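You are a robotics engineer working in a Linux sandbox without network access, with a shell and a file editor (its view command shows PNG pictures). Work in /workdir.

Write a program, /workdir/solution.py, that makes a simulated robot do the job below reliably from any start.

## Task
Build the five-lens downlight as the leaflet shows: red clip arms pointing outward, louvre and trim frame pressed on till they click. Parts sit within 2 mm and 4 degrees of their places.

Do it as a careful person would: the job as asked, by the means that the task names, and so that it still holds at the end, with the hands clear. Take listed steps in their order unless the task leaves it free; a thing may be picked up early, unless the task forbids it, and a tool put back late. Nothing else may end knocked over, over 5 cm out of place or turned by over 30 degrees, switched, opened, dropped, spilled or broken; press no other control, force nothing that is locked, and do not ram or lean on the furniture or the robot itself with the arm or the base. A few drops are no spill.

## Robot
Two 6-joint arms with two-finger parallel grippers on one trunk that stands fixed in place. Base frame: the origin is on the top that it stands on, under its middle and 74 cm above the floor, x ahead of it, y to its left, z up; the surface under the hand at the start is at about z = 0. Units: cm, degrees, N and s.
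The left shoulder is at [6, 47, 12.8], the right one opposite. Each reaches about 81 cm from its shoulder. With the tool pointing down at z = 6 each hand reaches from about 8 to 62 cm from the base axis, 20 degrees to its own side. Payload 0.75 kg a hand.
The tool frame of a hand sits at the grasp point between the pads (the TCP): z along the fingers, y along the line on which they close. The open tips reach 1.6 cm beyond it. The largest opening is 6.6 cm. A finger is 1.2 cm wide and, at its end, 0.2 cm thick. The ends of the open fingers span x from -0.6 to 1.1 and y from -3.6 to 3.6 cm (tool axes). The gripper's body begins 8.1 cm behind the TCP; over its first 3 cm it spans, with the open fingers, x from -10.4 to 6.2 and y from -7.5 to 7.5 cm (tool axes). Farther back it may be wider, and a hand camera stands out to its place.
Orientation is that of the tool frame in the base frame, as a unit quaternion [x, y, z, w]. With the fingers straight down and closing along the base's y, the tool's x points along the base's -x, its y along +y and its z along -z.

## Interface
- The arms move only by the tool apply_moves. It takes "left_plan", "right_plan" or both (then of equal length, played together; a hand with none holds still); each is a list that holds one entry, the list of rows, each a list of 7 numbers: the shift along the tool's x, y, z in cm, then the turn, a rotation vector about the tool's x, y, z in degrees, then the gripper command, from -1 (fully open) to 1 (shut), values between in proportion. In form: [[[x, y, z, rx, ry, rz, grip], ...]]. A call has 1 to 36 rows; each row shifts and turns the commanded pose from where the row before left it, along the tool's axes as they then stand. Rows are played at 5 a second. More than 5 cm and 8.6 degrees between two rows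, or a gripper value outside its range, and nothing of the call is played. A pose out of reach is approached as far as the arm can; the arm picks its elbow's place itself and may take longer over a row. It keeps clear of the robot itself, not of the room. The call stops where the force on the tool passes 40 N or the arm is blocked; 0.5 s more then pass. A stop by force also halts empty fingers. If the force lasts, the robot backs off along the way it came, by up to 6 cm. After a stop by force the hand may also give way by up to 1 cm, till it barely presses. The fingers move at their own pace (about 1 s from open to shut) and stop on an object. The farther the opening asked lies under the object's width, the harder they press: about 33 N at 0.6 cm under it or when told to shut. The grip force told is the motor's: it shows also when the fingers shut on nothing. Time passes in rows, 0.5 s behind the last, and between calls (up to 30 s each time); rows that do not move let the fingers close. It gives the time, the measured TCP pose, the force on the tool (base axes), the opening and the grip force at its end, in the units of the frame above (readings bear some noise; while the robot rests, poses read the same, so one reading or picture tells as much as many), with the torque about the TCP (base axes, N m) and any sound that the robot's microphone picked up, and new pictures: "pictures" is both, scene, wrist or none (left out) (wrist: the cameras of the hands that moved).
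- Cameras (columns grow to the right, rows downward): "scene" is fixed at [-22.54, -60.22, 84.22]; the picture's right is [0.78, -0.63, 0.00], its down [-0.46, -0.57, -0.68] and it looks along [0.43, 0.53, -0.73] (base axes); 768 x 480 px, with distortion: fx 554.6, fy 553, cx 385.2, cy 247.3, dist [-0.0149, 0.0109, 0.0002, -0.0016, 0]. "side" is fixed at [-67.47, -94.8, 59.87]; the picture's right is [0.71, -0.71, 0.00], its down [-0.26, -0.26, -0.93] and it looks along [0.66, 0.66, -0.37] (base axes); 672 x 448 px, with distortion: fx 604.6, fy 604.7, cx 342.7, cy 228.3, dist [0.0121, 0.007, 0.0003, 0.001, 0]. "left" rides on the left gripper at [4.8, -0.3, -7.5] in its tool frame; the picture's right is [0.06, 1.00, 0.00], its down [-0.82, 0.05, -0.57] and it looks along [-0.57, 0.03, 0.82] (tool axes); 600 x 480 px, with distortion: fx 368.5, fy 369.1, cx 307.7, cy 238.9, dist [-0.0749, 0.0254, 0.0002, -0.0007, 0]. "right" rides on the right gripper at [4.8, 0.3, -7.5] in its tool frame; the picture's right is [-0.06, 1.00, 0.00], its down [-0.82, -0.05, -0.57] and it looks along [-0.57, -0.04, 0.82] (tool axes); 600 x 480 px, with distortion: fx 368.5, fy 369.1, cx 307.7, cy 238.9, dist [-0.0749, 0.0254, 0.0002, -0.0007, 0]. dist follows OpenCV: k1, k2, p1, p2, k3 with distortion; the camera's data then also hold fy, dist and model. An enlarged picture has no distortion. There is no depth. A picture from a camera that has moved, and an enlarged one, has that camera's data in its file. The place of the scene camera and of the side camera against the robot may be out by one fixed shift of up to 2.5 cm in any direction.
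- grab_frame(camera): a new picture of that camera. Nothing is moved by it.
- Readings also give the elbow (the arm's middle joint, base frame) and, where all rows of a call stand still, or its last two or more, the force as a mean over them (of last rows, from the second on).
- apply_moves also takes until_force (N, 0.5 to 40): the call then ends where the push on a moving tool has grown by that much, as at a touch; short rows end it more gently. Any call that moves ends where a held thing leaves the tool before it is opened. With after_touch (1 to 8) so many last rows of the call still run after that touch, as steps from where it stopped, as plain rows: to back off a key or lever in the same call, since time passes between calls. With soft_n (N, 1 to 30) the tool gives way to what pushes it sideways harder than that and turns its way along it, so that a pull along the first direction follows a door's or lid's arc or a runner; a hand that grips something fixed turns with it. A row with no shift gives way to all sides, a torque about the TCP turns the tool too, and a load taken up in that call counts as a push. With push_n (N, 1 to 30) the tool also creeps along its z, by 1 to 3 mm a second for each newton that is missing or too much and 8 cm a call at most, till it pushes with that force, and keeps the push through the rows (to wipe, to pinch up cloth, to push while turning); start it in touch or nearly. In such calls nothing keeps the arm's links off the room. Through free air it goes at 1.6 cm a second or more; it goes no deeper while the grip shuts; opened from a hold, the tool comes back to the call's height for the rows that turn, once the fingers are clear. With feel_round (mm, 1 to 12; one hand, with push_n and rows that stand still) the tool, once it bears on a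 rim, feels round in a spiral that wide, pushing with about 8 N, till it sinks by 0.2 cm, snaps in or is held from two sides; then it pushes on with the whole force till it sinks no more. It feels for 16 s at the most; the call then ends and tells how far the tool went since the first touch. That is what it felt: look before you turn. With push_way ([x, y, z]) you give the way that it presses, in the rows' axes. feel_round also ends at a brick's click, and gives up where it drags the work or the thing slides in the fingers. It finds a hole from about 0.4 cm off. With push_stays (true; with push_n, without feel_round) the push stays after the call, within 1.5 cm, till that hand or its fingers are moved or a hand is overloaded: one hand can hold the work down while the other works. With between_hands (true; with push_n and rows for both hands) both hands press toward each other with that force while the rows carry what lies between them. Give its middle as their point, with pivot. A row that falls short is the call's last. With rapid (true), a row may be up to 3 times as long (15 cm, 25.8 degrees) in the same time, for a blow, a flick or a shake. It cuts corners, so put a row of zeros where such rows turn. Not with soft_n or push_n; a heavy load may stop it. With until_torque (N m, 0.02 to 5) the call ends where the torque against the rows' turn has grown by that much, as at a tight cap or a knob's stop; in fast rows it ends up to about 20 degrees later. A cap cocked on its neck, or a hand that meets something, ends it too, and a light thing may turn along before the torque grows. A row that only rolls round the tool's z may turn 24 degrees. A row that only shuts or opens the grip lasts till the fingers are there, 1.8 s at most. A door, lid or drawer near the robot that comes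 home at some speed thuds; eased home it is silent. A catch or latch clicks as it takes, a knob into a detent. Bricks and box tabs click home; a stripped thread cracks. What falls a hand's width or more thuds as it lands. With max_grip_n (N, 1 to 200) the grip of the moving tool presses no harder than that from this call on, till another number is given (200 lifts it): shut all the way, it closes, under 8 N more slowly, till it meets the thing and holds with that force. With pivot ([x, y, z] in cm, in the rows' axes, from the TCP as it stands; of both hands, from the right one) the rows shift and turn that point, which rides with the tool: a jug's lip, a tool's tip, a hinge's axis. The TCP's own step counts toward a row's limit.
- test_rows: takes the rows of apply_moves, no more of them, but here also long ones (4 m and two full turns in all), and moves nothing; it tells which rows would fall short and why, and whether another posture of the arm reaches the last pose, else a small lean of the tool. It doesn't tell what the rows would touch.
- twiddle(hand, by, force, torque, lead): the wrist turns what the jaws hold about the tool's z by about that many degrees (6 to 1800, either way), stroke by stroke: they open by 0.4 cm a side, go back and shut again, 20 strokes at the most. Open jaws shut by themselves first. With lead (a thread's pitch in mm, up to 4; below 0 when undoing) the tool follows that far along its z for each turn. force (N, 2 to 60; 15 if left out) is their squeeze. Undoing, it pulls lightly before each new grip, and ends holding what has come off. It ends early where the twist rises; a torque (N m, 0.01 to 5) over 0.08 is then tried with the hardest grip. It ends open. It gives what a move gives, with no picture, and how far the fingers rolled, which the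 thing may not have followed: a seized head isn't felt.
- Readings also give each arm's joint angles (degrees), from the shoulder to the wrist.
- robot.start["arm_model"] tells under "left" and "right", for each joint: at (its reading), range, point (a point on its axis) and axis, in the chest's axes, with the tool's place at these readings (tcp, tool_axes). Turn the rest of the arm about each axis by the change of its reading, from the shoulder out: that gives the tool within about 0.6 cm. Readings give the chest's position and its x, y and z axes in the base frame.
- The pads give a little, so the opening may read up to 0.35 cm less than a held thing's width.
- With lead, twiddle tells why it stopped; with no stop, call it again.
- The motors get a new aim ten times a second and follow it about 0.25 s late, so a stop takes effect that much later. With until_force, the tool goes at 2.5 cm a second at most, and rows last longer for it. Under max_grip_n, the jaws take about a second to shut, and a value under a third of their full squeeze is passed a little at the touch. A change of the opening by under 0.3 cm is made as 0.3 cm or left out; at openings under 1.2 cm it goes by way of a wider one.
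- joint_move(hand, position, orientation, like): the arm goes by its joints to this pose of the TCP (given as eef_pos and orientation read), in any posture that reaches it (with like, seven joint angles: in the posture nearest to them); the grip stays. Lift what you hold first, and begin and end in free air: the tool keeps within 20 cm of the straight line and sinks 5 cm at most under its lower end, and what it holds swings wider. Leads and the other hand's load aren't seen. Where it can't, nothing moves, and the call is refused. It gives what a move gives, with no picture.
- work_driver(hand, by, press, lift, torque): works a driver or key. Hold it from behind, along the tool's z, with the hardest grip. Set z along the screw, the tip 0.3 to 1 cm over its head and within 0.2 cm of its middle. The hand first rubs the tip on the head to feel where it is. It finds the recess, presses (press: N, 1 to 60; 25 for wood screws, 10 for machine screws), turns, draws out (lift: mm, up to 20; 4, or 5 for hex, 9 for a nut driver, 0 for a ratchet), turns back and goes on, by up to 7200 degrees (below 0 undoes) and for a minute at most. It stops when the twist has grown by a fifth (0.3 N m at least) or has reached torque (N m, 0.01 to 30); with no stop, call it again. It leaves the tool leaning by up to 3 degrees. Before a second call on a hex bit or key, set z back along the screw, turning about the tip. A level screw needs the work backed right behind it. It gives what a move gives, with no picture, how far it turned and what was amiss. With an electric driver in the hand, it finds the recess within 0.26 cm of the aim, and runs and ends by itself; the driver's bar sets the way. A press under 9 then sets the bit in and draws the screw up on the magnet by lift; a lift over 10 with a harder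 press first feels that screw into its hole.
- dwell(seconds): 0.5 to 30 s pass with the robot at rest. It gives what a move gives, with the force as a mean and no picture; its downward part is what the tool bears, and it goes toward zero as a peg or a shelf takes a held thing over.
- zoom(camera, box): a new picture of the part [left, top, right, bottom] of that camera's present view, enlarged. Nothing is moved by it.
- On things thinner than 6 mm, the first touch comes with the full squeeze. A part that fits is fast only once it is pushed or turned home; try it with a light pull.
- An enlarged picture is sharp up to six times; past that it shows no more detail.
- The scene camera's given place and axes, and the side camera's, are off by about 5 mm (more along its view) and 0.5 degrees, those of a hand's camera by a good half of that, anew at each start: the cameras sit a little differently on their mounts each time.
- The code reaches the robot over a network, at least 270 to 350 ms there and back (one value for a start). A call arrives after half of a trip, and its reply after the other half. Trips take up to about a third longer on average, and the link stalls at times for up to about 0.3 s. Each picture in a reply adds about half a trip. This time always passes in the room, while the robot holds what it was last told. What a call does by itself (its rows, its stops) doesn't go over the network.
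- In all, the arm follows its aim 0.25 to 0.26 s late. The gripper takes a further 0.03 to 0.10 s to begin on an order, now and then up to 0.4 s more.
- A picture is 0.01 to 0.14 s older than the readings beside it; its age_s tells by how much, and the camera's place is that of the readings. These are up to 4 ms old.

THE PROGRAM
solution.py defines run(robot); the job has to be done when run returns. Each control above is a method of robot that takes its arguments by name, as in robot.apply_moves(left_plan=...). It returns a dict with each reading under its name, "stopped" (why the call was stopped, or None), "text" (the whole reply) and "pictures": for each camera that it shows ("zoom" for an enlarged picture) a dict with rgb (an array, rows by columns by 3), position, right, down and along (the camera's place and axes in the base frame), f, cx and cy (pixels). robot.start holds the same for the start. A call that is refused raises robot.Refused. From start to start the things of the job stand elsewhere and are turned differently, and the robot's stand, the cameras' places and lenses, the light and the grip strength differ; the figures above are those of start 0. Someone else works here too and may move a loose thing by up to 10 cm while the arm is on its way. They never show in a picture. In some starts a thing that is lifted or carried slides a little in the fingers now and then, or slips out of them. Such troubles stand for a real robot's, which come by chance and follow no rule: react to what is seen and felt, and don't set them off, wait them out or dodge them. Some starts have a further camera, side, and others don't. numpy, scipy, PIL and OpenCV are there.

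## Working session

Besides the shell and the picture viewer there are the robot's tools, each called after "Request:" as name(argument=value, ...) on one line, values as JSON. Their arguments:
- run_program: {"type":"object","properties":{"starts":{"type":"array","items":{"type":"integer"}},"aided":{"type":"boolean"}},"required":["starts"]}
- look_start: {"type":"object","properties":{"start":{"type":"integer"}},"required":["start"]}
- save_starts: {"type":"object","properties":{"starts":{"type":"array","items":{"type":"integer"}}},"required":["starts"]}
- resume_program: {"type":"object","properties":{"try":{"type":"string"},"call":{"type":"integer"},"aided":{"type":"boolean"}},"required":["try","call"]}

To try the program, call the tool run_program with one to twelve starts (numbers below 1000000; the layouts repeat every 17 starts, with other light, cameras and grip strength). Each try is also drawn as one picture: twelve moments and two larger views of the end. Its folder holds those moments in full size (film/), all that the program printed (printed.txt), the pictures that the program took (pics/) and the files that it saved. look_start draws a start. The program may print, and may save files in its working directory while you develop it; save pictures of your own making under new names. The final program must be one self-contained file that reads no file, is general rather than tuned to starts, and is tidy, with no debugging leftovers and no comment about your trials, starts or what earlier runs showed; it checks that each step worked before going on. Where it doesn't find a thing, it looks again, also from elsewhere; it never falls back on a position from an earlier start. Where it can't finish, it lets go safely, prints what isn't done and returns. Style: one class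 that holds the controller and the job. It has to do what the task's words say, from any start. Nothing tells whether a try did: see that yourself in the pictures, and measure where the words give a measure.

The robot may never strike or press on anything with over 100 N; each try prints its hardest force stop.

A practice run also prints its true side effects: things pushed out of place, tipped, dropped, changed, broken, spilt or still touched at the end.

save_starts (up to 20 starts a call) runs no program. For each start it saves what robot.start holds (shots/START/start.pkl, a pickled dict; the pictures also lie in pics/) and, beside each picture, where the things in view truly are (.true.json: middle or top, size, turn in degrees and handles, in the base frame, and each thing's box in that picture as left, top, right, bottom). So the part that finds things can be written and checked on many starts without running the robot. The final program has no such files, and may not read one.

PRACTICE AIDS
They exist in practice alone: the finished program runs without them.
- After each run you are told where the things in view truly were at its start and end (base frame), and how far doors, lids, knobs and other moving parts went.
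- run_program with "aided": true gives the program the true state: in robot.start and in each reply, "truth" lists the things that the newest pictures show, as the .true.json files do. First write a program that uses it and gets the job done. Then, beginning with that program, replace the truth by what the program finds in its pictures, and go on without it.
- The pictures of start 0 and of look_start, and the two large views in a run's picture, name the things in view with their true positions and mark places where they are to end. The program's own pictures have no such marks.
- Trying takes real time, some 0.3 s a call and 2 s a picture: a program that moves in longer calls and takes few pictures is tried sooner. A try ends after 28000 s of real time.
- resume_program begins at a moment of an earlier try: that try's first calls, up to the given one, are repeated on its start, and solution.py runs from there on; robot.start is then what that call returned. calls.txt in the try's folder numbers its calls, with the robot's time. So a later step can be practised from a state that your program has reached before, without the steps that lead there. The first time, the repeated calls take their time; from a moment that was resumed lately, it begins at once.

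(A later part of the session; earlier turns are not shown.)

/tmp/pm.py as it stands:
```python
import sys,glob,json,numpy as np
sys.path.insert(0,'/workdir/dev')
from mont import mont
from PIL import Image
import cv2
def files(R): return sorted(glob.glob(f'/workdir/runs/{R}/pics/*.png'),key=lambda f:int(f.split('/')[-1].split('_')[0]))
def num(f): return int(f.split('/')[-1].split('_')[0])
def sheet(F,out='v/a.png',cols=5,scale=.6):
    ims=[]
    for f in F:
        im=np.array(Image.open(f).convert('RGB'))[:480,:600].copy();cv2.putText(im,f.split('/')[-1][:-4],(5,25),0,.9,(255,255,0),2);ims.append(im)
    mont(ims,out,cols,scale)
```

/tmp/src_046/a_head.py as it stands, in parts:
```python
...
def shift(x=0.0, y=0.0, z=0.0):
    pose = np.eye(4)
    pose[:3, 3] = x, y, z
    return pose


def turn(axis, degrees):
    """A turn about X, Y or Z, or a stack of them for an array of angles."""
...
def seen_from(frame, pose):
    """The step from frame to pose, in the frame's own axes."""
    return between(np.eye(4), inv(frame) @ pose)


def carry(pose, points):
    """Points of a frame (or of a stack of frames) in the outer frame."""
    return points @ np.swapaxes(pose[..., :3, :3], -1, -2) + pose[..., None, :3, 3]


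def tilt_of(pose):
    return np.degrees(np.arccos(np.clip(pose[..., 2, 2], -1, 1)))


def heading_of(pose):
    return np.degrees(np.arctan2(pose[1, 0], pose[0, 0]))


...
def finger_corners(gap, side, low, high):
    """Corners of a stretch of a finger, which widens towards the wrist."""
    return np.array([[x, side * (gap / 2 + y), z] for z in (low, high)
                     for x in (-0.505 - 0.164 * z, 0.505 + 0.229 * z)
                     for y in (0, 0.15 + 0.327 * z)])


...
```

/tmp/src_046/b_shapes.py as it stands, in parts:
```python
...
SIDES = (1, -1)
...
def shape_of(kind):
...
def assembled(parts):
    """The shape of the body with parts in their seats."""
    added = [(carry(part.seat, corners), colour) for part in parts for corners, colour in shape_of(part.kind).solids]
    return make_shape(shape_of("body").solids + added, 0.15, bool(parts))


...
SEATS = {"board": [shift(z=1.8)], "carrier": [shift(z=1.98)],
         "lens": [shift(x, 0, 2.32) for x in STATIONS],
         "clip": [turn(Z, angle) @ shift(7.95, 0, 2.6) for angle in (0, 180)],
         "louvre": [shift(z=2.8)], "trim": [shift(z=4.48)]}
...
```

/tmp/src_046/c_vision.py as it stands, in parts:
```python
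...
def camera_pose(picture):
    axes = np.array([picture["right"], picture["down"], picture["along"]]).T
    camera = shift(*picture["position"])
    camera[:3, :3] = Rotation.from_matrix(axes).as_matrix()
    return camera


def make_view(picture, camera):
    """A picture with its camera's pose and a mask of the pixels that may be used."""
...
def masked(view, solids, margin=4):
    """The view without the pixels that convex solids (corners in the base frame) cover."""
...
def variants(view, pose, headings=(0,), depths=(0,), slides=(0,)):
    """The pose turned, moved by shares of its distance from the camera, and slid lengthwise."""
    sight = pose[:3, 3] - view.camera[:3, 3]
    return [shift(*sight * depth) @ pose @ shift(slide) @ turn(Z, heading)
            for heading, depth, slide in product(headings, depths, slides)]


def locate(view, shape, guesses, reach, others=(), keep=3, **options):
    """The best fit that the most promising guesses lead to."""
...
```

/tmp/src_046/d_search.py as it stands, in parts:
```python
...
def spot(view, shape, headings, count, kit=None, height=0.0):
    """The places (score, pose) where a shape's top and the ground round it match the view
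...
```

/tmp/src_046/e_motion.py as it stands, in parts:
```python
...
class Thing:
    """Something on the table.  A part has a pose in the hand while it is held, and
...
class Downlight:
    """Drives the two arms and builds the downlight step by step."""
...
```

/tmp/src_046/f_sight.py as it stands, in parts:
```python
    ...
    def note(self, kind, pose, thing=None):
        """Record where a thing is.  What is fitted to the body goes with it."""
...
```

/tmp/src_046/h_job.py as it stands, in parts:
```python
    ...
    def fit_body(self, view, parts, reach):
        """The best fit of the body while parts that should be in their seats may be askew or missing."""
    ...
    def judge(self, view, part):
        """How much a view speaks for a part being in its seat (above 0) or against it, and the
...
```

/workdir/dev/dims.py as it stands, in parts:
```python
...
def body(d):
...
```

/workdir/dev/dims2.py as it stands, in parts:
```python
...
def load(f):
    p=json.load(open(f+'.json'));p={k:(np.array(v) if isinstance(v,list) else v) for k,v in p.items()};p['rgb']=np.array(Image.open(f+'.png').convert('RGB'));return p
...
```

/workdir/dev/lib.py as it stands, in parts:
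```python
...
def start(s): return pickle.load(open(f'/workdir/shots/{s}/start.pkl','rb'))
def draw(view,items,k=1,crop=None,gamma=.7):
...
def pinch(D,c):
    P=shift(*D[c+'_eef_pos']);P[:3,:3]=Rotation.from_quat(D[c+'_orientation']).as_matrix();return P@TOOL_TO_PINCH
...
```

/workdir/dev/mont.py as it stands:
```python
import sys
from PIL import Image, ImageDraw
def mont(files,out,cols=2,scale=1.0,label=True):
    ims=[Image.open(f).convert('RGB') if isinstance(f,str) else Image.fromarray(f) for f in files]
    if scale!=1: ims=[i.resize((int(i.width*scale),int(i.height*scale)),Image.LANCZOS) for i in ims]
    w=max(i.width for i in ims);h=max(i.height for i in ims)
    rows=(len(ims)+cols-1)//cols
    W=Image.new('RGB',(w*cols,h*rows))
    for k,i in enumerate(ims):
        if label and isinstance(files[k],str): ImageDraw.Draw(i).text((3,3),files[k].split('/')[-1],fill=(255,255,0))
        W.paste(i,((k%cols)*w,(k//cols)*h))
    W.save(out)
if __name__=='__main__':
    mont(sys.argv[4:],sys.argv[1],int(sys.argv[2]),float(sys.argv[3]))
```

```bash
cd /workdir; python3 - <<'E'
exec(open('/tmp/pm.py').read())
F=[f for f in files('048_start227') if 1150<=num(f)<=1300]
print([f.split('/')[-1] for f in F])
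sheet(F[:20],'v/a.png',5,.6)
E
ls runs/048_start227; cat dev/src/d_search.py | sed -n 1,201p
```

```text
['1156_right.png', '1161_right.png', '1164_right.png', '1166_right.png', '1168_right.png', '1172_right.png', '1180_right.png', '1186_right.png', '1189_right.png', '1194_left.png', '1197_left.png', '1200_left.png', '1203_scene.png', '1206_left.png', '1209_left.png', '1212_left.png', '1215_left.png', '1218_left.png', '1221_left.png', '1224_left.png', '1227_left.png', '1230_left.png', '1233_left.png', '1236_left.png', '1239_left.png', '1245_right.png', '1248_right.png', '1251_right.png', '1254_right.png', '1257_right.png', '1260_right.png', '1263_right.png', '1266_right.png', '1269_right.png', '1274_left.png', '1277_left.png', '1280_left.png', '1285_right.png', '1289_right.png', '1290_right.png', '1293_right.png', '1296_scene.png', '1299_left.png']
calls.txt
film
film.png
pics
printed.txt
solution.py


# ---------------------------------------------------------- searching the table

CELL = 0.3
UNSEEN = 0.55
TABLE_X, TABLE_Y = np.meshgrid(np.arange(-24, 68, CELL), np.arange(-66, 62, CELL), indexing="ij")


def colour_classes(view):
    """How much each pixel looks like each colour, with the green mat as white balance."""
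    red, green, blue = np.moveaxis(view.rgb, -1, 0)
    mat = (green > 1.25 * red) & (green > 1.08 * blue) & (green > 40)
    balance = PALETTE[GREEN] / np.median(view.rgb[mat], 0) if mat.mean() > 0.01 else 1.0
    red, green, blue = np.moveaxis(view.rgb * np.float32(balance), -1, 0)
    light = (red + green + blue) / 3
    greenness = (green - np.maximum(red, blue)) / (light + 10)
    warmth = ((red + green) / 2 - blue) / (light + 10)
    redness = (red - green) / (light + 10)

    def ramp(value, start, end):
        return np.clip((value - start) / (end - start), 0, 1)

    classes = np.zeros((len(PALETTE),) + light.shape, np.float32)
    classes[GREEN] = ramp(greenness, 0.06, 0.13) * ramp(light, 15, 30)
    plain = 1 - classes[GREEN]
    classes[WHITE] = plain * ramp(light, 125, 185) * ramp(warmth, 0.26, 0.16)
    classes[BLACK] = plain * ramp(light, 90, 55)
    classes[BEIGE] = ramp(warmth, 0.08, 0.16) * ramp(light, 95, 135) * ramp(redness, 0.4, 0.25)
    classes[YELLOW] = ramp(warmth, 0.14, 0.4) * ramp(light, 100, 140) * ramp(redness, 0.6, 0.4)
    classes[RED] = ramp(redness, 0.25, 0.55) * ramp((green - blue) / (light + 10), 0.5, 0.35)
    classes[GREY] = plain * ramp(light, 50, 75) * ramp(light, 200, 170) * ramp(np.abs(warmth), 0.18, 0.1)
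    return classes


def classes_of(view):
    if view.classes is None:
        view.classes, view.maps = colour_classes(view), {}
        view.classes[:, view.free == 0] = UNSEEN
    return view.classes


def table_map(view, height):
    """The view's colour classes laid out on the table's grid, for things of that height.
    Cells that the view does not show hold a middling value."""
    classes, level = classes_of(view), round(height / 0.6)
    if level not in view.maps:
        grid = np.stack([TABLE_X, TABLE_Y, np.full(TABLE_X.shape, level * 0.6)], -1)
        rows, columns = pixel_index(view, project(view, grid))
        view.maps[level] = np.ascontiguousarray(classes[:, rows, columns])
    return view.maps[level]


def template(shape):
    """Points on a shape's top by colour, and a ring of points on the ground round it."""
    size = (shape.high - shape.low)[:2]
    spacing = np.sqrt(size.prod() / 500)
    axes = [np.arange(low + spacing / 2, high, spacing) for low, high in zip(shape.low[:2], shape.high)]
    eye = np.array([0, 0, 500.0])
    rays = np.stack(np.meshgrid(*axes, [0.0]), -1).reshape(-1, 3) - eye
    reach, face = cast(shape, np.eye(4), eye, rays)
    hit = np.isfinite(reach)
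    spots, colours = eye + rays[hit] * reach[hit, None], shape.colours[face[hit]]
    if BLACK in colours:  # little else shows of what lies under the louvre
        colours[colours == WHITE] = SHADE
    else:
        colours[colours == GLASS] = WHITE
    groups = {colour: spots[colours == colour] for colour in set(colours) - {STEEL, SHADE, GLASS}}
    groups = {colour: points[np.linspace(0, len(points) - 1, 37).astype(int)]
              for colour, points in groups.items() if len(points) > 8}
    circle = cone(1, 1, 0, 0)[:20, None, :2] * (0.45 + 0.01 * size.max())
    rim = cv2.convexHull(np.float32(shape.corners[:, :2] + circle).reshape(-1, 2))[:, 0]
    rim = np.vstack([rim, rim[:1]])
    run = np.r_[0, np.cumsum(norm(np.diff(rim, axis=0), axis=1))]
    marks = np.linspace(0, run[-1], 36, endpoint=False)
    ring = np.c_[np.interp(marks, run, rim[:, 0]), np.interp(marks, run, rim[:, 1]), 0 * marks]
    return groups, ring, np.bincount(colours, minlength=len(PALETTE))[list(groups)].argmax()


def spot(view, shape, headings, count, kit=None, height=0.0):
    """The places (score, pose) where a shape's top and the ground round it match the view
    best.  The ground is the green mat, or the grey kitting board at the pose kit."""
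    groups, ring, largest = template(shape)
    groups = {colour: points + [0, 0, height] for colour, points in groups.items()}
    main = list(groups)[largest]
    on_kit = 0.0
    if kit is not None:
        local = carry(inv(kit), np.stack([TABLE_X, TABLE_Y, 0 * TABLE_X], -1))
        on_kit = (np.abs(local) < shape_of("kit").high + 3).all(-1)
    levels = [table_map(view, z) for z in (0, height + shape.high[2])]
    ground = np.max([np.maximum(level[GREEN], level[GREY] * on_kit) for level in levels], 0)
    ground = ground.astype(np.float32)
    width = int((shape.high - shape.low)[:2].min() / CELL)
    present = table_map(view, groups[main][:, 2].min())[main]
    likely = cv2.blur(np.float32((present > 0.4) & (present != np.float32(UNSEEN))), (width, width)) > 0.15
    likely &= cv2.blur(np.float32(ground > UNSEEN + 0.1), (2 * width + 6,) * 2) > 0.2
    stride = 1 + (width > 30) * 2
    likely[np.arange(likely.shape[0]) % stride > 0] = False
    likely[:, np.arange(likely.shape[1]) % stride > 0] = False
    cells = np.flatnonzero(likely)

    def mean_over(points, heading, layers):
        steps = np.round(carry(turn(Z, heading), points)[:, :2] / CELL).astype(int) @ [ground.shape[1], 1]
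        return np.mean([layer.take(cells + step, mode="clip") for step, layer in zip(steps, layers)], 0)

    scores = np.zeros((len(headings), len(cells)))
    for row, heading in zip(scores, headings):
        inside = [mean_over(points, heading, [table_map(view, z)[colour] for z in points[:, 2]])
                  for colour, points in groups.items()]
        row[:] = (inside[largest] + np.mean(inside, 0)) / 2 * mean_over(ring, heading, [ground] * len(ring))
    x, y, best, found = TABLE_X.flat[cells], TABLE_Y.flat[cells], scores.max(0), []
    while len(found) < count and best.max(initial=0) > 0.1:
        i = best.argmax()
        found.append((best[i], standing(x[i], y[i], headings[scores[:, i].argmax()], height)))
        best[np.hypot(x - x[i], y - y[i]) < max(2.0, 0.6 * shape.high[0])] = 0
    return found


def grounded(view, pose, height):
    """The pose slid along the line of sight to a height, and levelled."""
    eye = view.camera[:3, 3]
    x, y, _ = eye + (pose[:3, 3] - eye) * (eye[2] - height) / (eye[2] - pose[2, 3])
    return standing(x, y, heading_of(pose), height)


def colour_match(view, shape, pose):
    """How well the least matching colour on a shape's top shows in the view."""
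    matches = []
    for colour, points in template(shape)[0].items():
        spots = carry(pose, points)
        rows, columns = pixel_index(view, project(view, spots[shows(view, spots)]))
        if len(rows) > 6:
            matches.append(classes_of(view)[colour, rows, columns].mean())
    return min(matches, default=0.0)


def find_long(view, shape, kit, others, height, facing):
    """Good fits of a long thing anywhere in the view.  Facing lists the directions along which
    its x axis may roughly lie."""
    fits = []
    for score, pose in spot(view, shape, np.arange(0, 180, 6), 2, kit, height):
        if score > 0.3:
            cut = not shows(view, carry(pose, shape.corners * 1.15)).all()
            headings = [180 * (way @ pose[:3, X] < 0) for way in facing]
            guesses = variants(view, pose, headings, (-0.05, 0, 0.05), (-PITCH, 0, PITCH) if cut else (0,))
            fits.append(locate(view, shape, guesses, 9, others))
    return [found for found in fits if found.support > 0.6 and found.share > 0.45
            and abs(found.pose[2, 3] - height) < 4 and tilt_of(found.pose) < 12
            and colour_match(view, shape, found.pose) > 0.25]


# Small parts are first spotted by a mark: its shape, and where it is on the part.
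MARKS = {"lens": (make_shape([(cone(1.1, 1.1, 1.5, 1.6), WHITE)]), (0, 0, 1.4)),
         "clip": (make_shape([(cone(0.65, 0.65, 0.5, 0.6), RED)]), (2.7, 0, 0.6))}
# How they may lie: the usual way first.
ATTITUDES = {"lens": [np.eye(4), turn(Y, 56)],
             "clip": [turn(Y, 31), turn(Y, 10), turn(Y, 58), turn(X, 90), turn(X, -90)]}
# A lens that misses its seat may wedge askew in the hole or stay on top of the carrier.
ASTRAY = [turn(Z, np.arange(0, 360, 30)) @ shift(x, 0, z) @ turn(Y, tilt) @ shift(z=-0.8)
          for x, z, tilt in ((-0.3, 1.4, 40), (-0.44, 1.48, 53))] + [[shift(x, 0, 0.96)] for x in (-1.1, 1.1)]


def mark_of(kind, pose):
    return carry(pose, np.array([MARKS[kind][1]]))[0, :2]


def find_small(view, kind, x, y, kit):
    """The best fit of a lens or a clip whose mark is near x, y, on the table or on the kitting
    board at the pose kit."""
    on_kit = kit is not None and np.all(np.abs(inv(kit) @ [x, y, 0, 1])[:2] < shape_of("kit").high[:2])
    best, under = None, [] if kit is None else [(shape_of("kit"), kit)]
    for attitude in ATTITUDES[kind]:
        lying = resting(kind, attitude)
        lying[:2, 3] -= mark_of(kind, lying)
        headings = np.arange(0, 360, 20 if tilt_of(attitude) else 360)
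        found = locate(view, shape_of(kind), shift(x, y, 0.6 * on_kit) @ turn(Z, headings) @ lying, 9, under,
                       reaches=(5, 4, 3, 2, 2), spread=(0.7, 3))
        if best is None or found.support > best.support + 0.1:
            best = found
        if best.support > 0.85:
            break
    return best


def find_held(view, part, shape, hand, others):
    """The best fit of a part that may have slid or swung in the fingers of a hand at that pose."""
    before, step = hand @ part.in_hand, between(part.in_hand, squared(part.kind, part.in_hand))
    holds = [moved(part.in_hand, step * share) for share in ((0, 0.5, 1) if norm(step) > 6 else (0,))]
    if part.kind == "lens":  # its outline tells too little about its tilt and distance
        sight = (before @ shift(z=1.4) - view.camera)[:3, 3]
        options = dict(spread=(0.4, 0.3), firm=0.01 * sight / norm(sight))
        across = np.cross(sight, hand[:3, Y]) / norm(sight)
        guesses = [shift(*across * x) @ hand @ hold for hold in holds for x in (-0.6, 0, 0.6)]
    else:
        options = dict(spread=(0.4, 3.0))
        guesses = [hand @ turn(Y, pitch) @ shift(x, 0, z) @ hold for hold in holds
                   for pitch, x, z in product((-20, -10, -4, 0, 4, 10, 20), (-1, 0, 1), (-0.5, 0, 0.4))]
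    found = fit(view, shape, before, others, **options)
    if found.support > 0.72 and norm(between(before, found.pose)[:3]) < 0.15:
        return found
    return max(found, locate(view, shape, guesses, 15, others, keep=5, **options), key=lambda f: f.support)
```

View /workdir/v/a.png

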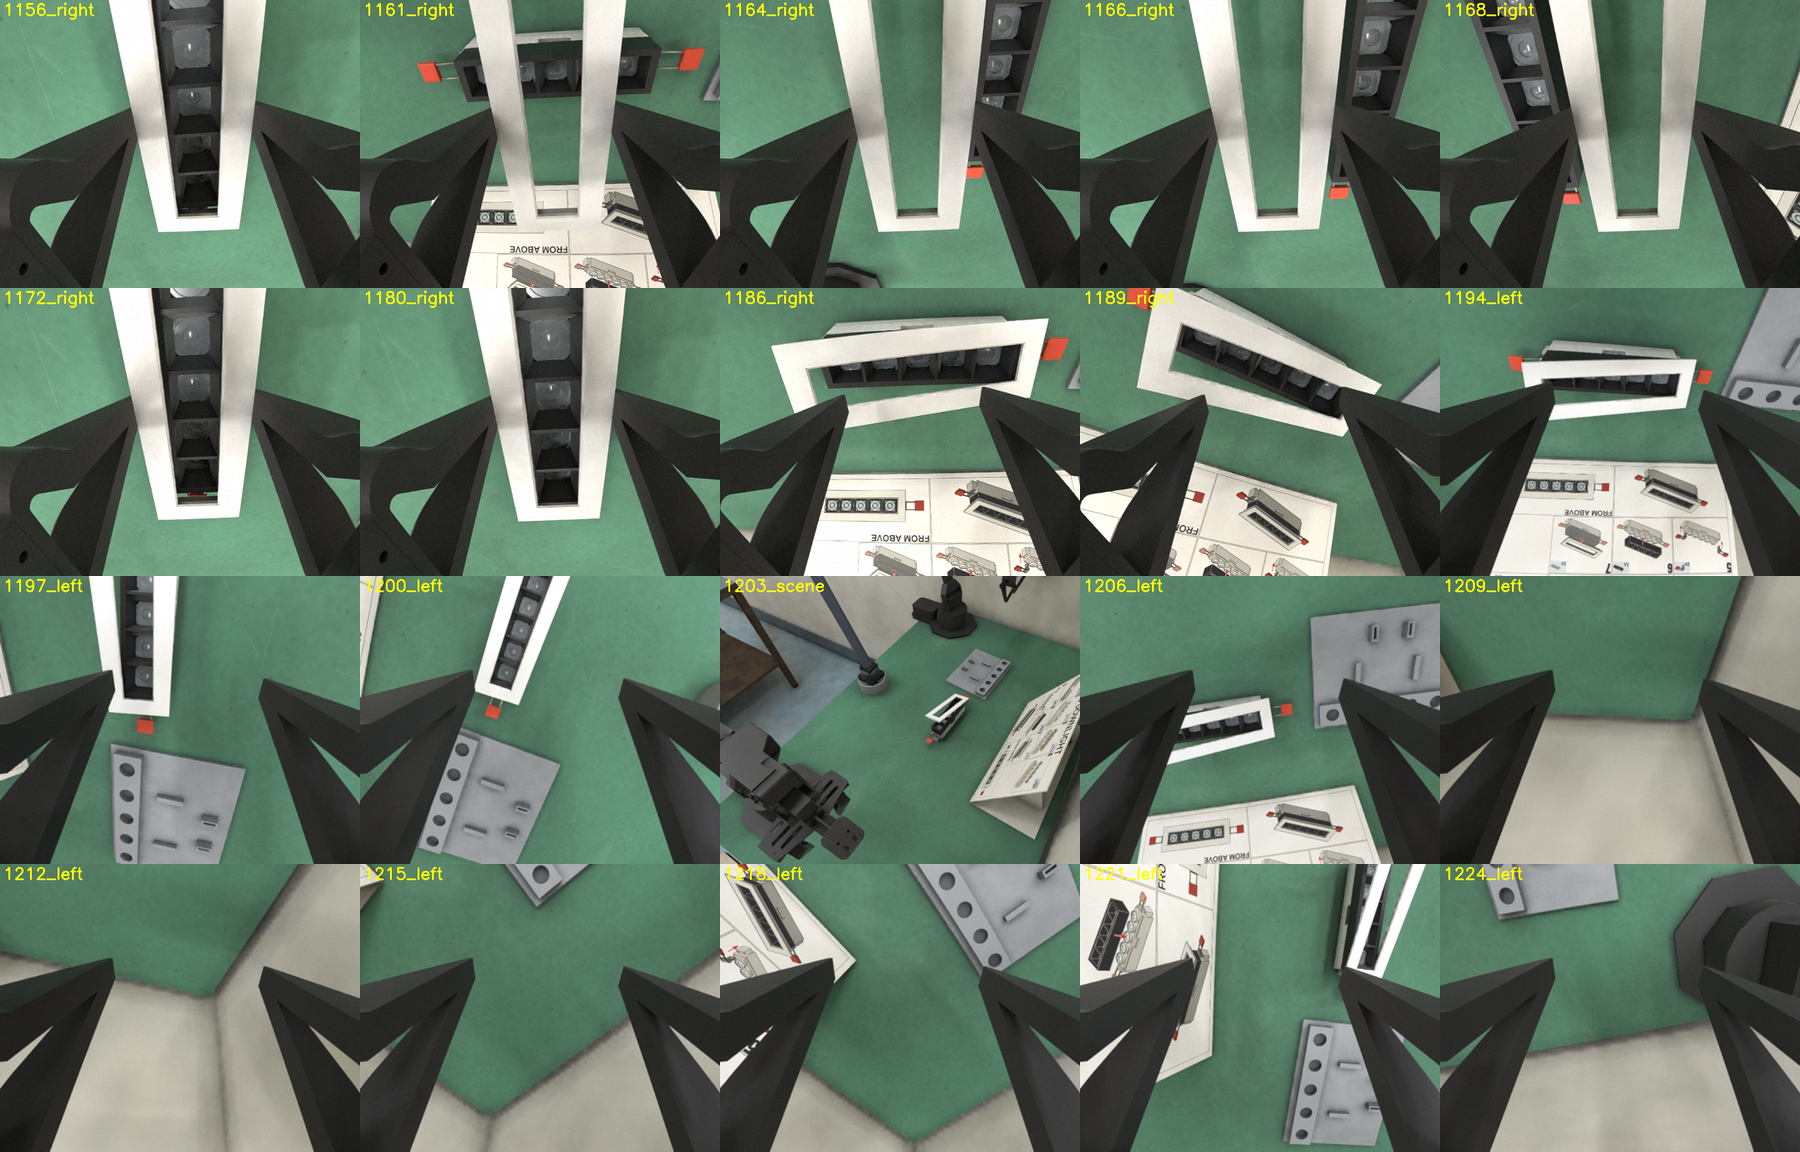

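```bash
cd /workdir; cat runs/048_start227/pics/1186_right.json; echo; grep -n -E "^ *11(7[0-9]|8[0-9])" runs/048_start227/calls.txt | cut -c1-260; cat dev/sub.py; cat dev/src/e_motion.py
```

```text
{"position": [24.95, 1.02, 19.41], "right": [0.1077, 0.9939, -0.0269], "down": [0.6807, -0.054, 0.7305], "along": [0.7246, -0.0969, -0.6823], "f": 368.5, "cx": 307.7, "cy": 238.9, "fy": 369.1, "dist": [-0.0749, 0.0254, 0.0002, -0.0007, 0], "model": "radial", "age_s": 0.033}
1170:1170 2323.9 s apply_moves
1171:1171 2325.0 s apply_moves
1172:1172 2332.2 s test_rows
1173:1173 2339.3 s apply_moves
1174:1174 2340.3 s apply_moves
1175:1175 2345.4 s test_rows
1176:1176 2349.9 s apply_moves
1177:1177 2350.9 s apply_moves
1178:1178 2357.0 s test_rows
1179:1179 2360.1 s apply_moves
1180:1180 2361.1 s apply_moves
1181:1181 2363.4 s test_rows
1182:1182 2369.6 s apply_moves
1183:1183 2370.0 s test_rows
1184:1184 2372.2 s apply_moves
1185:1185 2373.3 s apply_moves
1186:1186 2375.8 s test_rows
1187:1187 2378.1 s apply_moves
1188:1188 2379.1 s apply_moves
1189:1189 2381.4 s test_rows
def sub(f,*pairs):
    p='/workdir/dev/src/'+f.removesuffix('.py')+'.py';s=open(p).read()
    for a,b in zip(pairs[::2],pairs[1::2]):
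        assert s.count(a)==1,(f,a,s.count(a));s=s.replace(a,b)
    open(p,'w').write(s)


# ------------------------------------------------------------- controller and job

SIDE_WALL, FRONT_WALL = 57.5, 64.0  # the arms keep inside these
MAST_BALLS = np.array([[0, 0, 2.5, 6.0]] + [[-0.27 * z, 0, z, 3.8] for z in range(8, 70, 4)])
FOOT_BALLS = np.array([[x, y, z, r] for x, y, _ in SHOULDER.values() for z, r in ((0, 8), (12, 8.5))])
PARKED = {"left": standing(32, 44, 180, 22), "right": standing(32, -47, 180, 22)}
SITE_BALLS = np.array([[x, 0, 2, 3.2 if abs(x) < 8 else 2.0] for x in range(-10, 11, 2)])
APPROACH = 9.0  # a part is first looked at from this far above its grasp
PLAY = 1.3  # the fingers open this much wider than the part
HOVER = 3.0  # a part is lined up this far above its seat
AWAY = {"left": np.array([-0.5, -1, 0]), "right": np.array([-0.5, 1, 0])}  # where reach runs out
HOPELESS = 100  # moves that cost this much are not tried


def pauses(kind):
    """Where a held part pauses on its way into a seat, far enough aside for the camera to see
    the body below it."""
    aside = 2.0 + 0.75 * WIDTH[kind]
    first = shift(-5, 1.5 * aside) if kind == "clip" else shift(0, aside)
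    return first @ shift(z=HOVER + 3.5), shift(0, aside, HOVER), shift(0, -aside, HOVER)


@dataclass(eq=False)
class Thing:
    """Something on the table.  A part has a pose in the hand while it is held, and
    a seat in the body's frame once it is fitted."""
    kind: str
    pose: np.ndarray
    in_hand: np.ndarray = None
    seat: np.ndarray = None
    fast: bool = False  # whether it has clicked
    seen_by: str = None  # the hand that has last seen it from close by
    evidence: float = 0.0  # how well a picture has matched it where it is
    misses: int = 0  # failed attempts to fit it with its present grasp
    propped: bool = False  # whether it may have been picked up at an unknown slope


class Setback(Exception):
    """An attempt went wrong in a way that another attempt may put right."""


class Downlight:
    """Drives the two arms and builds the downlight step by step."""

    def __init__(self, robot):
        self.robot = robot
        self.state = robot.start
        self.random = np.random.default_rng(0)
        self.offsets = {hand: np.zeros(6) for hand in HANDS}  # true joint angles less read ones
        self.doubt = {hand: np.diag([0.5, 0.6, 0.8, 2.5, 2.5, 3.0]) ** 2 for hand in HANDS}
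        self.aim = {hand: self.joints(hand) for hand in HANDS}  # commanded joint angles
        self.slack = {hand: np.zeros(6) for hand in HANDS}
        self.aim_known = {hand: False for hand in HANDS}
        self.opening = {hand: FULL_GAP for hand in HANDS}
        self.mount = {}
        self.held = {hand: None for hand in HANDS}
        self.clicks = 0  # how many have been heard
        self.balked = []  # (hand, posture, penalty, spread) of moves that have gone wrong
        self.things = []
        self.body = Thing("body", np.eye(4))
        self.site = np.eye(4)  # where the body is to stand
        self.last_seen = []  # where to look first for something that has gone missing
        self.fallen = set()  # the kinds of part that may have toppled
        self.mislaid = False  # whether a part that has gone missing may lie on the body
        self.shaken = False  # whether a setback may have dislodged something since the last check
        self.product = shape_of("body")  # the body with all that has been fitted to it

    # ---- readings

    def joints(self, hand):
        tool = shift(*self.state[f"{hand}_eef_pos"])
        tool[:3, :3] = Rotation.from_quat(self.state[f"{hand}_orientation"]).as_matrix()
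        return posture(hand, tool @ TOOL_TO_PINCH, reached=True) + self.offsets[hand]

    def pose(self, hand):
        return hand_pose(hand, self.joints(hand))

    def gap(self, hand):
        return self.state[f"{hand}_finger_gap"]

    def bearing(self, hand):
        """Whether the hand rests on something, by more force than friction could account for."""
        return self.state[f"{hand}_wrist_force"][Z] > 22

    # ---- moving

    def rows(self, hand, postures):
        commands = np.array([self.aim[hand], *postures]) - self.offsets[hand]
        tools = hand_pose(hand, commands) @ inv(TOOL_TO_PINCH)
        grip = 1 - 2 * self.opening[hand] / FULL_GAP
        return [[*map(float, seen_from(a, b)), grip] for a, b in zip(tools, tools[1:])]

    def play(self, hand, postures, rest=1, **options):
        """Lead the command through postures.  Returns False if the call was cut short."""
        postures = list(postures)
        postures += [postures[-1] if postures else self.aim[hand]] * rest
        for first in range(0, len(postures), 36):
            batch = postures[first:first + 36]
            lag = self.aim[hand] - self.joints(hand)
            plan = {f"{hand}_plan": [self.rows(hand, batch)]}
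            try:
                self.state = self.robot.apply_moves(**plan, **options)
            except self.robot.Refused as refusal:
                raise Setback("a move was refused") from refusal
            self.clicks += bool(re.search("heard:.*(snap|click)", self.state["text"]))
            if self.state["stopped"] or "out of reach" in self.state["text"]:
                self.aim[hand], self.slack[hand] = self.joints(hand), np.zeros(6)
                self.aim_known[hand] = False
                return False
            self.aim[hand] = batch[-1]
            taken_up = batch[-1] - self.joints(hand) - lag
            self.slack[hand] = np.clip(self.slack[hand] + taken_up, -DEAD_BAND, DEAD_BAND)
        return True

    def reset_aim(self, hand):
        """Command the pose that the hand has, since rows only ever add to the command."""
        joints = self.joints(hand)
        try:
            self.state = self.robot.joint_move(hand=hand, position=self.state[f"{hand}_eef_pos"],
                                               orientation=self.state[f"{hand}_orientation"])
        except self.robot.Refused:
            return
        self.aim[hand], self.aim_known[hand] = joints, True

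    def lead(self, hand, change):
        """What each joint's command needs in addition to get over its friction."""
        share = np.clip(np.abs(change) / [0.04, 0.08, 0.08, 0.08, 0.08, 0.12], 0, 1) ** 2
        return share * (DEAD_BAND * np.sign(change) - self.slack[hand]) * [1, 1, 1, 0, 0, 1]

    def glide(self, hand, goal, pace=1.5, rest=1, **options):
        """Move the measured pose along a straight line to goal, pace cm to a row."""
        here = self.pose(hand)
        step = between(here, goal)
        count = int(max(norm(step[:3]) / pace, norm(step[3:]) / (3 * pace))) + 1
        line = np.array([moved(here, step * n / count) for n in range(1, count + 1)])
        changes = posture(hand, line) - self.joints(hand)
        if np.isnan(changes).any() or np.abs(np.diff(changes, axis=0, prepend=0)).max() > 30:
            return False
        return self.play(hand, self.aim[hand] + self.lead(hand, changes[-1]) + changes, rest, **options)

    def nudge(self, hand, error):
        """One small move that takes out an error, above all in x, y and heading."""
        weights = np.array([30, 30, 10, 1, 1, 5.0])
        rates = jacobian(hand, self.joints(hand)) * weights[:, None]
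        change = np.linalg.solve(rates.T @ rates + np.diag([1, 8, 4, 1, 1, 0.2]), rates.T @ (weights * error))
        return self.play(hand, [self.aim[hand] + self.lead(hand, change) + change * [1, 1, 1, 0.8, 0.8, 1]])

    def settle(self, hand, goal, within=0.06, tries=8):
        """Nudge the hand until it rests on goal.  Returns whether it does."""
        for _ in range(tries):
            error = between(self.pose(hand), goal)
            if norm(error[:2]) < within and np.all(
                    np.abs(error[2:]) < np.array([0.0, 0.7, 0.7, 0.1]) + 2 * within):
                return True
            error[2:5] -= np.clip(error[2:5], [-0.04, -0.4, -0.4], [0.04, 0.4, 0.4])
            before = self.aim[hand]
            if norm(error[:3]) > 2 or norm(error[3:]) > 6 or not self.nudge(hand, error):
                return False
            if self.bearing(hand):
                self.play(hand, [before])
                return False
        return False

    def reach(self, hand, goal, within=0.15, pace=1.5):
        """Glide to goal and settle there."""
        if not self.glide(hand, goal, pace):
            raise Setback("the arm was stopped")
        self.settle(hand, goal, within)
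        if norm(between(self.pose(hand), goal)[:3]) > 0.3 + 2 * within:
            raise Setback("the arm fell short")

    def set_opening(self, hand, opening):
        self.opening[hand] = float(np.clip(opening, 0, FULL_GAP))
        self.play(hand, [], rest=2)

    # ---- keeping clear

    def carried(self, thing):
        return (thing if thing.seat is None else self.body) in self.held.values()

    def clearance(self, balls, ignore=(), floor=0.0):
        """Least distance from balls to the table and the things on it."""
        centres, radii = balls[..., :3], balls[..., 3]
        room = centres[..., 2] - floor
        for thing in self.things:
            if thing not in ignore and not self.carried(thing):
                for planes in bounds_of(thing.kind):
                    planes = planes @ inv(thing.pose)
                    room = np.minimum(room, (centres @ planes[:, :3].T + planes[:, 3]).max(-1))
        return (room - radii).min(-1)

    def arm_room(self, hand, joints, extra=None, ignore=(), floor=0.0, other_parked=False):
        """Least distance from an arm to the room, the things and the rest of the robot."""
        result = np.full(joints.shape[:-1], -9.0)
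        possible = joint_room(hand, joints - self.offsets[hand]) >= 0
        balls = arm_balls(hand, joints[possible], extra)
        other = HANDS[hand == "left"]
        other_joints = posture(other, PARKED[other]) if other_parked else self.joints(other)
        trunk = np.vstack([MAST_BALLS, arm_balls(other, other_joints, finger_balls(5)[::8])])
        room = self.clearance(balls, ignore, floor)
        room = np.minimum(room, ([FRONT_WALL, SIDE_WALL] - balls[..., :2] - balls[..., 3:]).min((-1, -2)))
        for mine, fixed in ((balls, trunk), (balls[..., len(UPPER_ARM_BALLS) + 1:, :], FOOT_BALLS)):
            square = ((mine[..., :3] ** 2).sum(-1)[..., None] + (fixed[:, :3] ** 2).sum(-1)
                      - 2 * mine[..., :3] @ fixed[:, :3].T)
            apart = np.sqrt(np.maximum(square, 0)) - mine[..., 3:] - fixed[:, 3]
            room = np.minimum(room, apart.min((-1, -2)))
        result[possible] = room
        return result

    def load_balls(self, hand):
        """Balls round the fingertips and round what they hold, with a margin."""
        balls = np.array([[0, side * self.gap(hand) / 2, z, 1.5] for side in SIDES for z in (1, 5)])
        part = self.held[hand]
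        return np.vstack([balls, placed_balls(part.in_hand, part_balls(part.kind))]) if part else balls

    def routes(self, hand, start, end):
        """Lists of postures that lead clear of everything from start to end, shortest first."""
        extra = self.load_balls(hand)

        def room(joints):
            return self.arm_room(hand, joints, extra, floor=2.5)

        def clear(a, b):
            line = room(np.linspace(a, b, int(np.abs(b - a).max() / 3) + 3))
            return line.min() >= min(0.5, line[0] - 0.3, line[-1] - 0.3)

        start = np.clip(start, *(np.add(limit[hand], self.offsets[hand]) + margin
                                 for limit, margin in ((JOINT_LOW, 0.01), (JOINT_HIGH, -0.01))))
        if clear(start, end):
            yield [end]
        middle = (start + end) / 2
        for size in (8, 20, 40):
            detours = middle + self.random.normal(size=(120, 6)) * size * [1, 1, 1, 0.6, 0.6, 2]
            detours = detours[room(detours) > 2]
            for via in detours[np.argsort(norm(detours - middle, axis=1))][:25]:
                if clear(start, via) and clear(via, end):
                    yield [via, end]
        for _ in range(150):
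            vias = np.array([start, end]) + self.random.normal(size=(2, 6)) * [15, 20, 25, 10, 20, 30]
            if room(vias).min() > 2 and clear(start, vias[0]) and clear(*vias) and clear(vias[1], end):
                yield [*vias, end]

    @staticmethod
    def path(hand, corners, pace):
        """Postures along straight joint moves, with the hand no more than pace cm apart."""
        postures = []
        for a, b in zip(corners, corners[1:]):
            time = np.linspace(0, 1, 41)
            line = hand_pose(hand, a + (b - a) * time[:, None])
            steps = np.array([between(p, q) for p, q in zip(line, line[1:])])
            cost = np.maximum((norm(steps[:, :3], axis=1) + 0.03 * norm(steps[:, 3:], axis=1)) / pace,
                              norm(steps[:, 3:], axis=1) / 7.5)
            total = np.r_[0, np.cumsum(cost + 1e-6)]
            marks = np.cumsum([0.4, 0.7] + [1.0] * int(max(total[-1] - 1, 0)) + [0.7, 0.35])
            share = np.interp(marks / marks[-1] * total[-1], total, time)
            postures += list(a + (b - a) * share[:, None])
        return postures

    def passable(self, hand, postures):
        """Whether the robot's own check lets the hand follow postures."""
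        stride = len(postures) // 35 + 1
        rows = self.rows(hand, postures[::-1][::stride][::-1])
        try:
            return "fall short" not in self.robot.test_rows(**{f"{hand}_plan": [rows]})["text"]
        except self.robot.Refused:
            return False

    def travel(self, hand, goal):
        """Bring the hand through free air to goal.  Returns whether it got there."""
        if not self.aim_known[hand]:
            self.reset_aim(hand)
        start, end = self.aim[hand], posture(hand, goal)
        if joint_room(hand, end - self.offsets[hand]) < 0:
            return False
        for _, route in zip(range(6), self.routes(hand, start, end)):
            postures = self.path(hand, [start, *route], 3.0 if self.held[hand] else 4.5)
            if self.passable(hand, postures):
                if not self.play(hand, postures, rest=2):
                    return False
                last = end - [start, *route][-2]
                self.slack[hand] = np.where(np.abs(last) > 2, DEAD_BAND * np.sign(last), self.slack[hand])
                return True
        return False

    def park(self, hand):
        there = norm(between(self.pose(hand), PARKED[hand]) / [1, 1, 1, 3, 3, 3]) < 6
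        return there or self.travel(hand, PARKED[hand])

    def make_way_for(self, hand):
        if not self.park(HANDS[hand == "left"]):
            raise Setback("the other arm could not make way")
```

```bash
cd /workdir; cat > /tmp/t227.py <<'E'
exec(open('/workdir/dev/lib.py').read())
R='/workdir/runs/048_start227/pics/'
def pic(n):
    f=glob.glob(R+f'{n}_*.png')[0];p=json.load(open(f[:-4]+'.json'));p['rgb']=np.array(Image.open(f).convert('RGB'));p['hand']=f.split('_')[-1][:-4];return p
def hview(p,gap=6.6):
    s=start(0);h=p['hand'];mount=inv(pinch(s,h))@camera_pose(s['pictures'][h]);C=camera_pose(p);P=C@inv(mount)
    v=make_view(p,C)
    return masked(v,[carry(P,finger_corners(gap+w,g,low,7.2)) for g in SIDES for w,low in((0,0),(1,3),(3,4))],10)
parts=[Thing(k,None,seat=s) for k in SEATS if k!='trim' for s in SEATS[k]]
rest=assembled(parts)
E
python3 - <<'E'
exec(open('/tmp/t227.py').read())
p=pic(1161);v=hview(p,5.4)
best=[]
for sc,pose in spot(v,rest,np.arange(0,180,6),3):
    f=locate(v,rest,variants(v,pose,(-2,0,2),(-.05,0,.05),(-2.7,0,2.7)),30,keep=6)
    print(sc,f.support,f.pose[:3,3],heading_of(f.pose),tilt_of(f.pose));best.append(f)
B=max(best,key=lambda f:f.support).pose
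pickle.dump(B,open('/tmp/B227.pkl','wb'))
mont([draw(v,[(rest,B)],2)],'v/a.png',1,1)
E
```

```text
0.4558175504207611 0.4608978062440716 [33.65  0.82 -0.29] 88.30580530470546 4.770179764810362
0.37469449639320374 0.21144598884154672 [ 52.83 -12.7   -0.57] 159.12330478310844 0.2539493575016873
0.3215462863445282 0.07659267968950498 [35.98  9.39 -1.33] 40.96960714232026 2.7050272758566396
```

View /workdir/v/a.png

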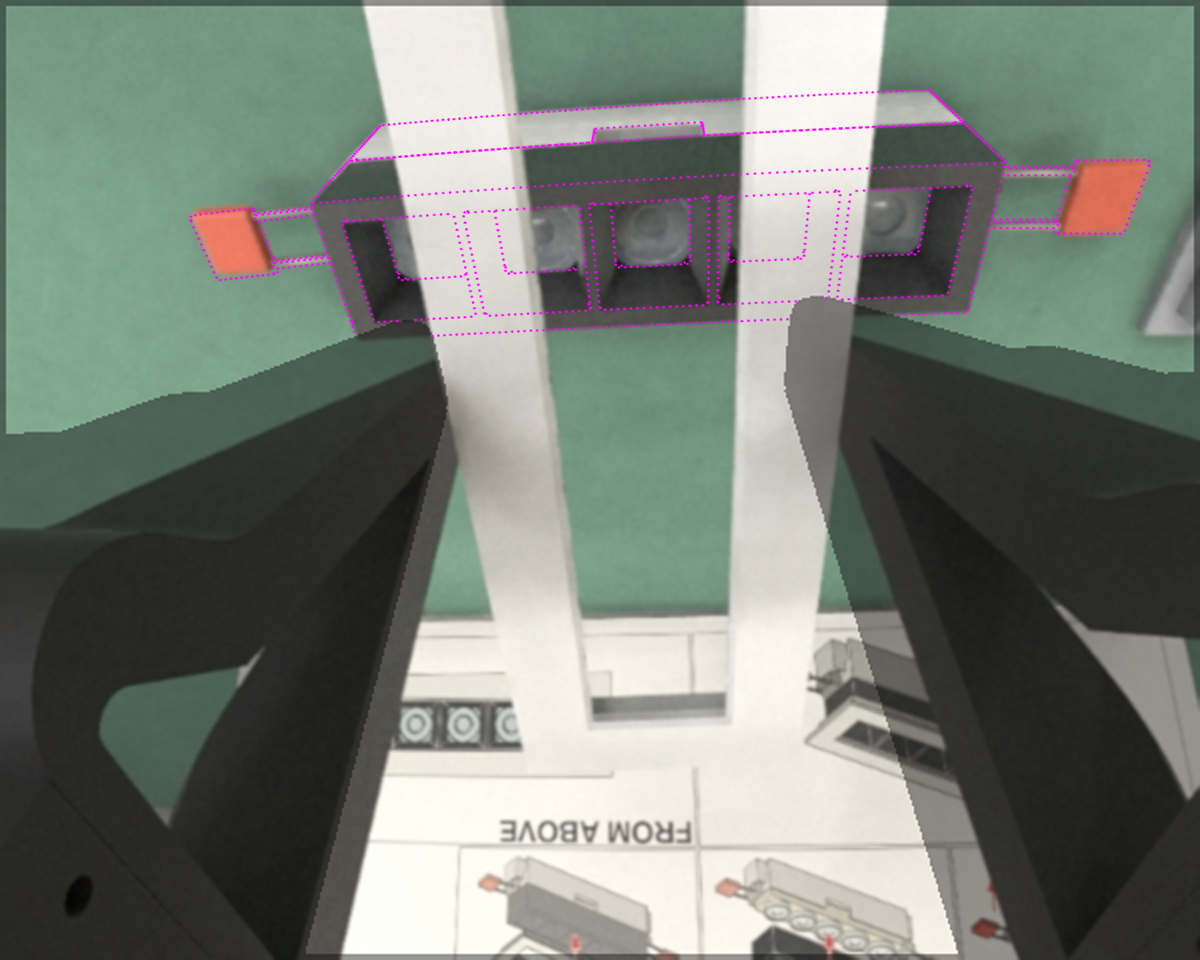

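```bash
cd /workdir; cat > /tmp/t227b.py <<'E'
exec(open('/tmp/t227.py').read())
B=pickle.load(open('/tmp/B227.pkl','rb'))
def mk():
    d=Downlight(SimpleNamespace(start=start(0)));d.log=lambda *w:print('     ',*w)
    d.body.pose=B.copy();d.things=[d.body]+[Thing(k,B@s,seat=s) for k in SEATS for s in SEATS[k]]
    d.product=assembled(d.things[1:]);return d
E
python3 - <<'E'
exec(open('/tmp/t227b.py').read())
ims=[]
for n in (1186,1189,1194,1274,1277,1280):
    d=mk();v=hview(pic(n));T=d.things[-1];t0=time.time()
    seen=d.fit_body(v,[T],15 if n<1190 else 45);print(n,'body',round(seen.support,2),seen_from(B,seen.pose))
    d.note('body',seen.pose);r=d.judge(v,T)
    sh=shape_of('trim')
    g=[T.pose@shift(e*7.2)@turn(Y,e*a)@shift(-e*7.2) for e in SIDES for a in (6,12,18)]
    f=locate(v,sh,g,21,[(rest,seen.pose)])
    print('   pitched',round(f.support,2),seen_from(T.pose,f.pose),round(time.time()-t0,1))
    ims.append(draw(v,[(sh,f.pose),(rest,seen.pose,[(sh,f.pose)])],1))
mont(ims,'v/a.png',3,1)
E
```

```text
1186 body 0.58 [-0.1  -0.04 -0.05 -0.38 -0.11 -0.94]
      judge trim 0.2 0.9 [-0.08 -0.02  0.05  3.41 -2.15  2.79]
         stray 0.45 [-0.47 -0.03  0.8   0.22 -8.44  5.47]
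   pitched 0.74 [ 0.28  0.31  2.46 -9.58 16.83 -0.72] 3.6
1189 body 0.65 [ 0.12  0.26 -0.01  0.34  0.66 -0.99]
      judge trim 0.2 0.8 [ 0.05 -0.01  0.01  0.34 -1.63  1.94]
         stray 0.63 [  0.14   0.2    2.17 -11.64  12.86   0.2 ]
   pitched 0.56 [-0.01 -0.15  1.84 -9.02 15.65 -0.77] 2.6
1194 body 0.75 [-0.59  1.22  0.57  5.99 -1.06 -4.19]
      judge trim 0.3 0.89 [ 0.14 -0.28  0.25 -4.25 -3.46  2.56]
         stray 0.77 [ 0.25  0.36  2.46 -9.97 16.25 -0.86]
   pitched 0.77 [ 0.26  0.37  2.48 -9.89 16.52 -0.98] 2.9
1274 body 0.69 [-0.72  1.16  0.57  6.02 -0.83 -4.16]
      judge trim 0.23 0.75 [-0.01  0.12  0.16  2.18  0.39 -0.23]
         stray 0.28 [ 0.05 -0.02  0.88  1.26 -4.42  3.81]
   pitched 0.65 [  0.23   0.34   2.43 -10.17  15.97  -0.71] 2.6
1277 body 0.75 [-0.63  1.23  0.58  6.05 -0.94 -4.24]
      judge trim 0.32 0.87 [ 0.13 -0.28  0.25 -4.71 -3.22  2.37]
         stray 0.75 [ 0.24  0.36  2.46 -9.97 16.22 -0.79]
   pitched 0.76 [ 0.24  0.36  2.46 -9.98 16.26 -0.81] 3.0
1280 body 0.61 [-0.69  1.19  0.8   6.08 -0.43 -4.15]
      judge trim 0.3 0.79 [-0.16 -0.01 -0.   -0.66 -2.59  1.42]
         stray 0.42 [-0.34 -0.04  0.81 -8.95 -0.31  1.19]
   pitched 0.7 [  0.13   0.1    2.13 -13.33  14.65   0.31] 2.8
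```

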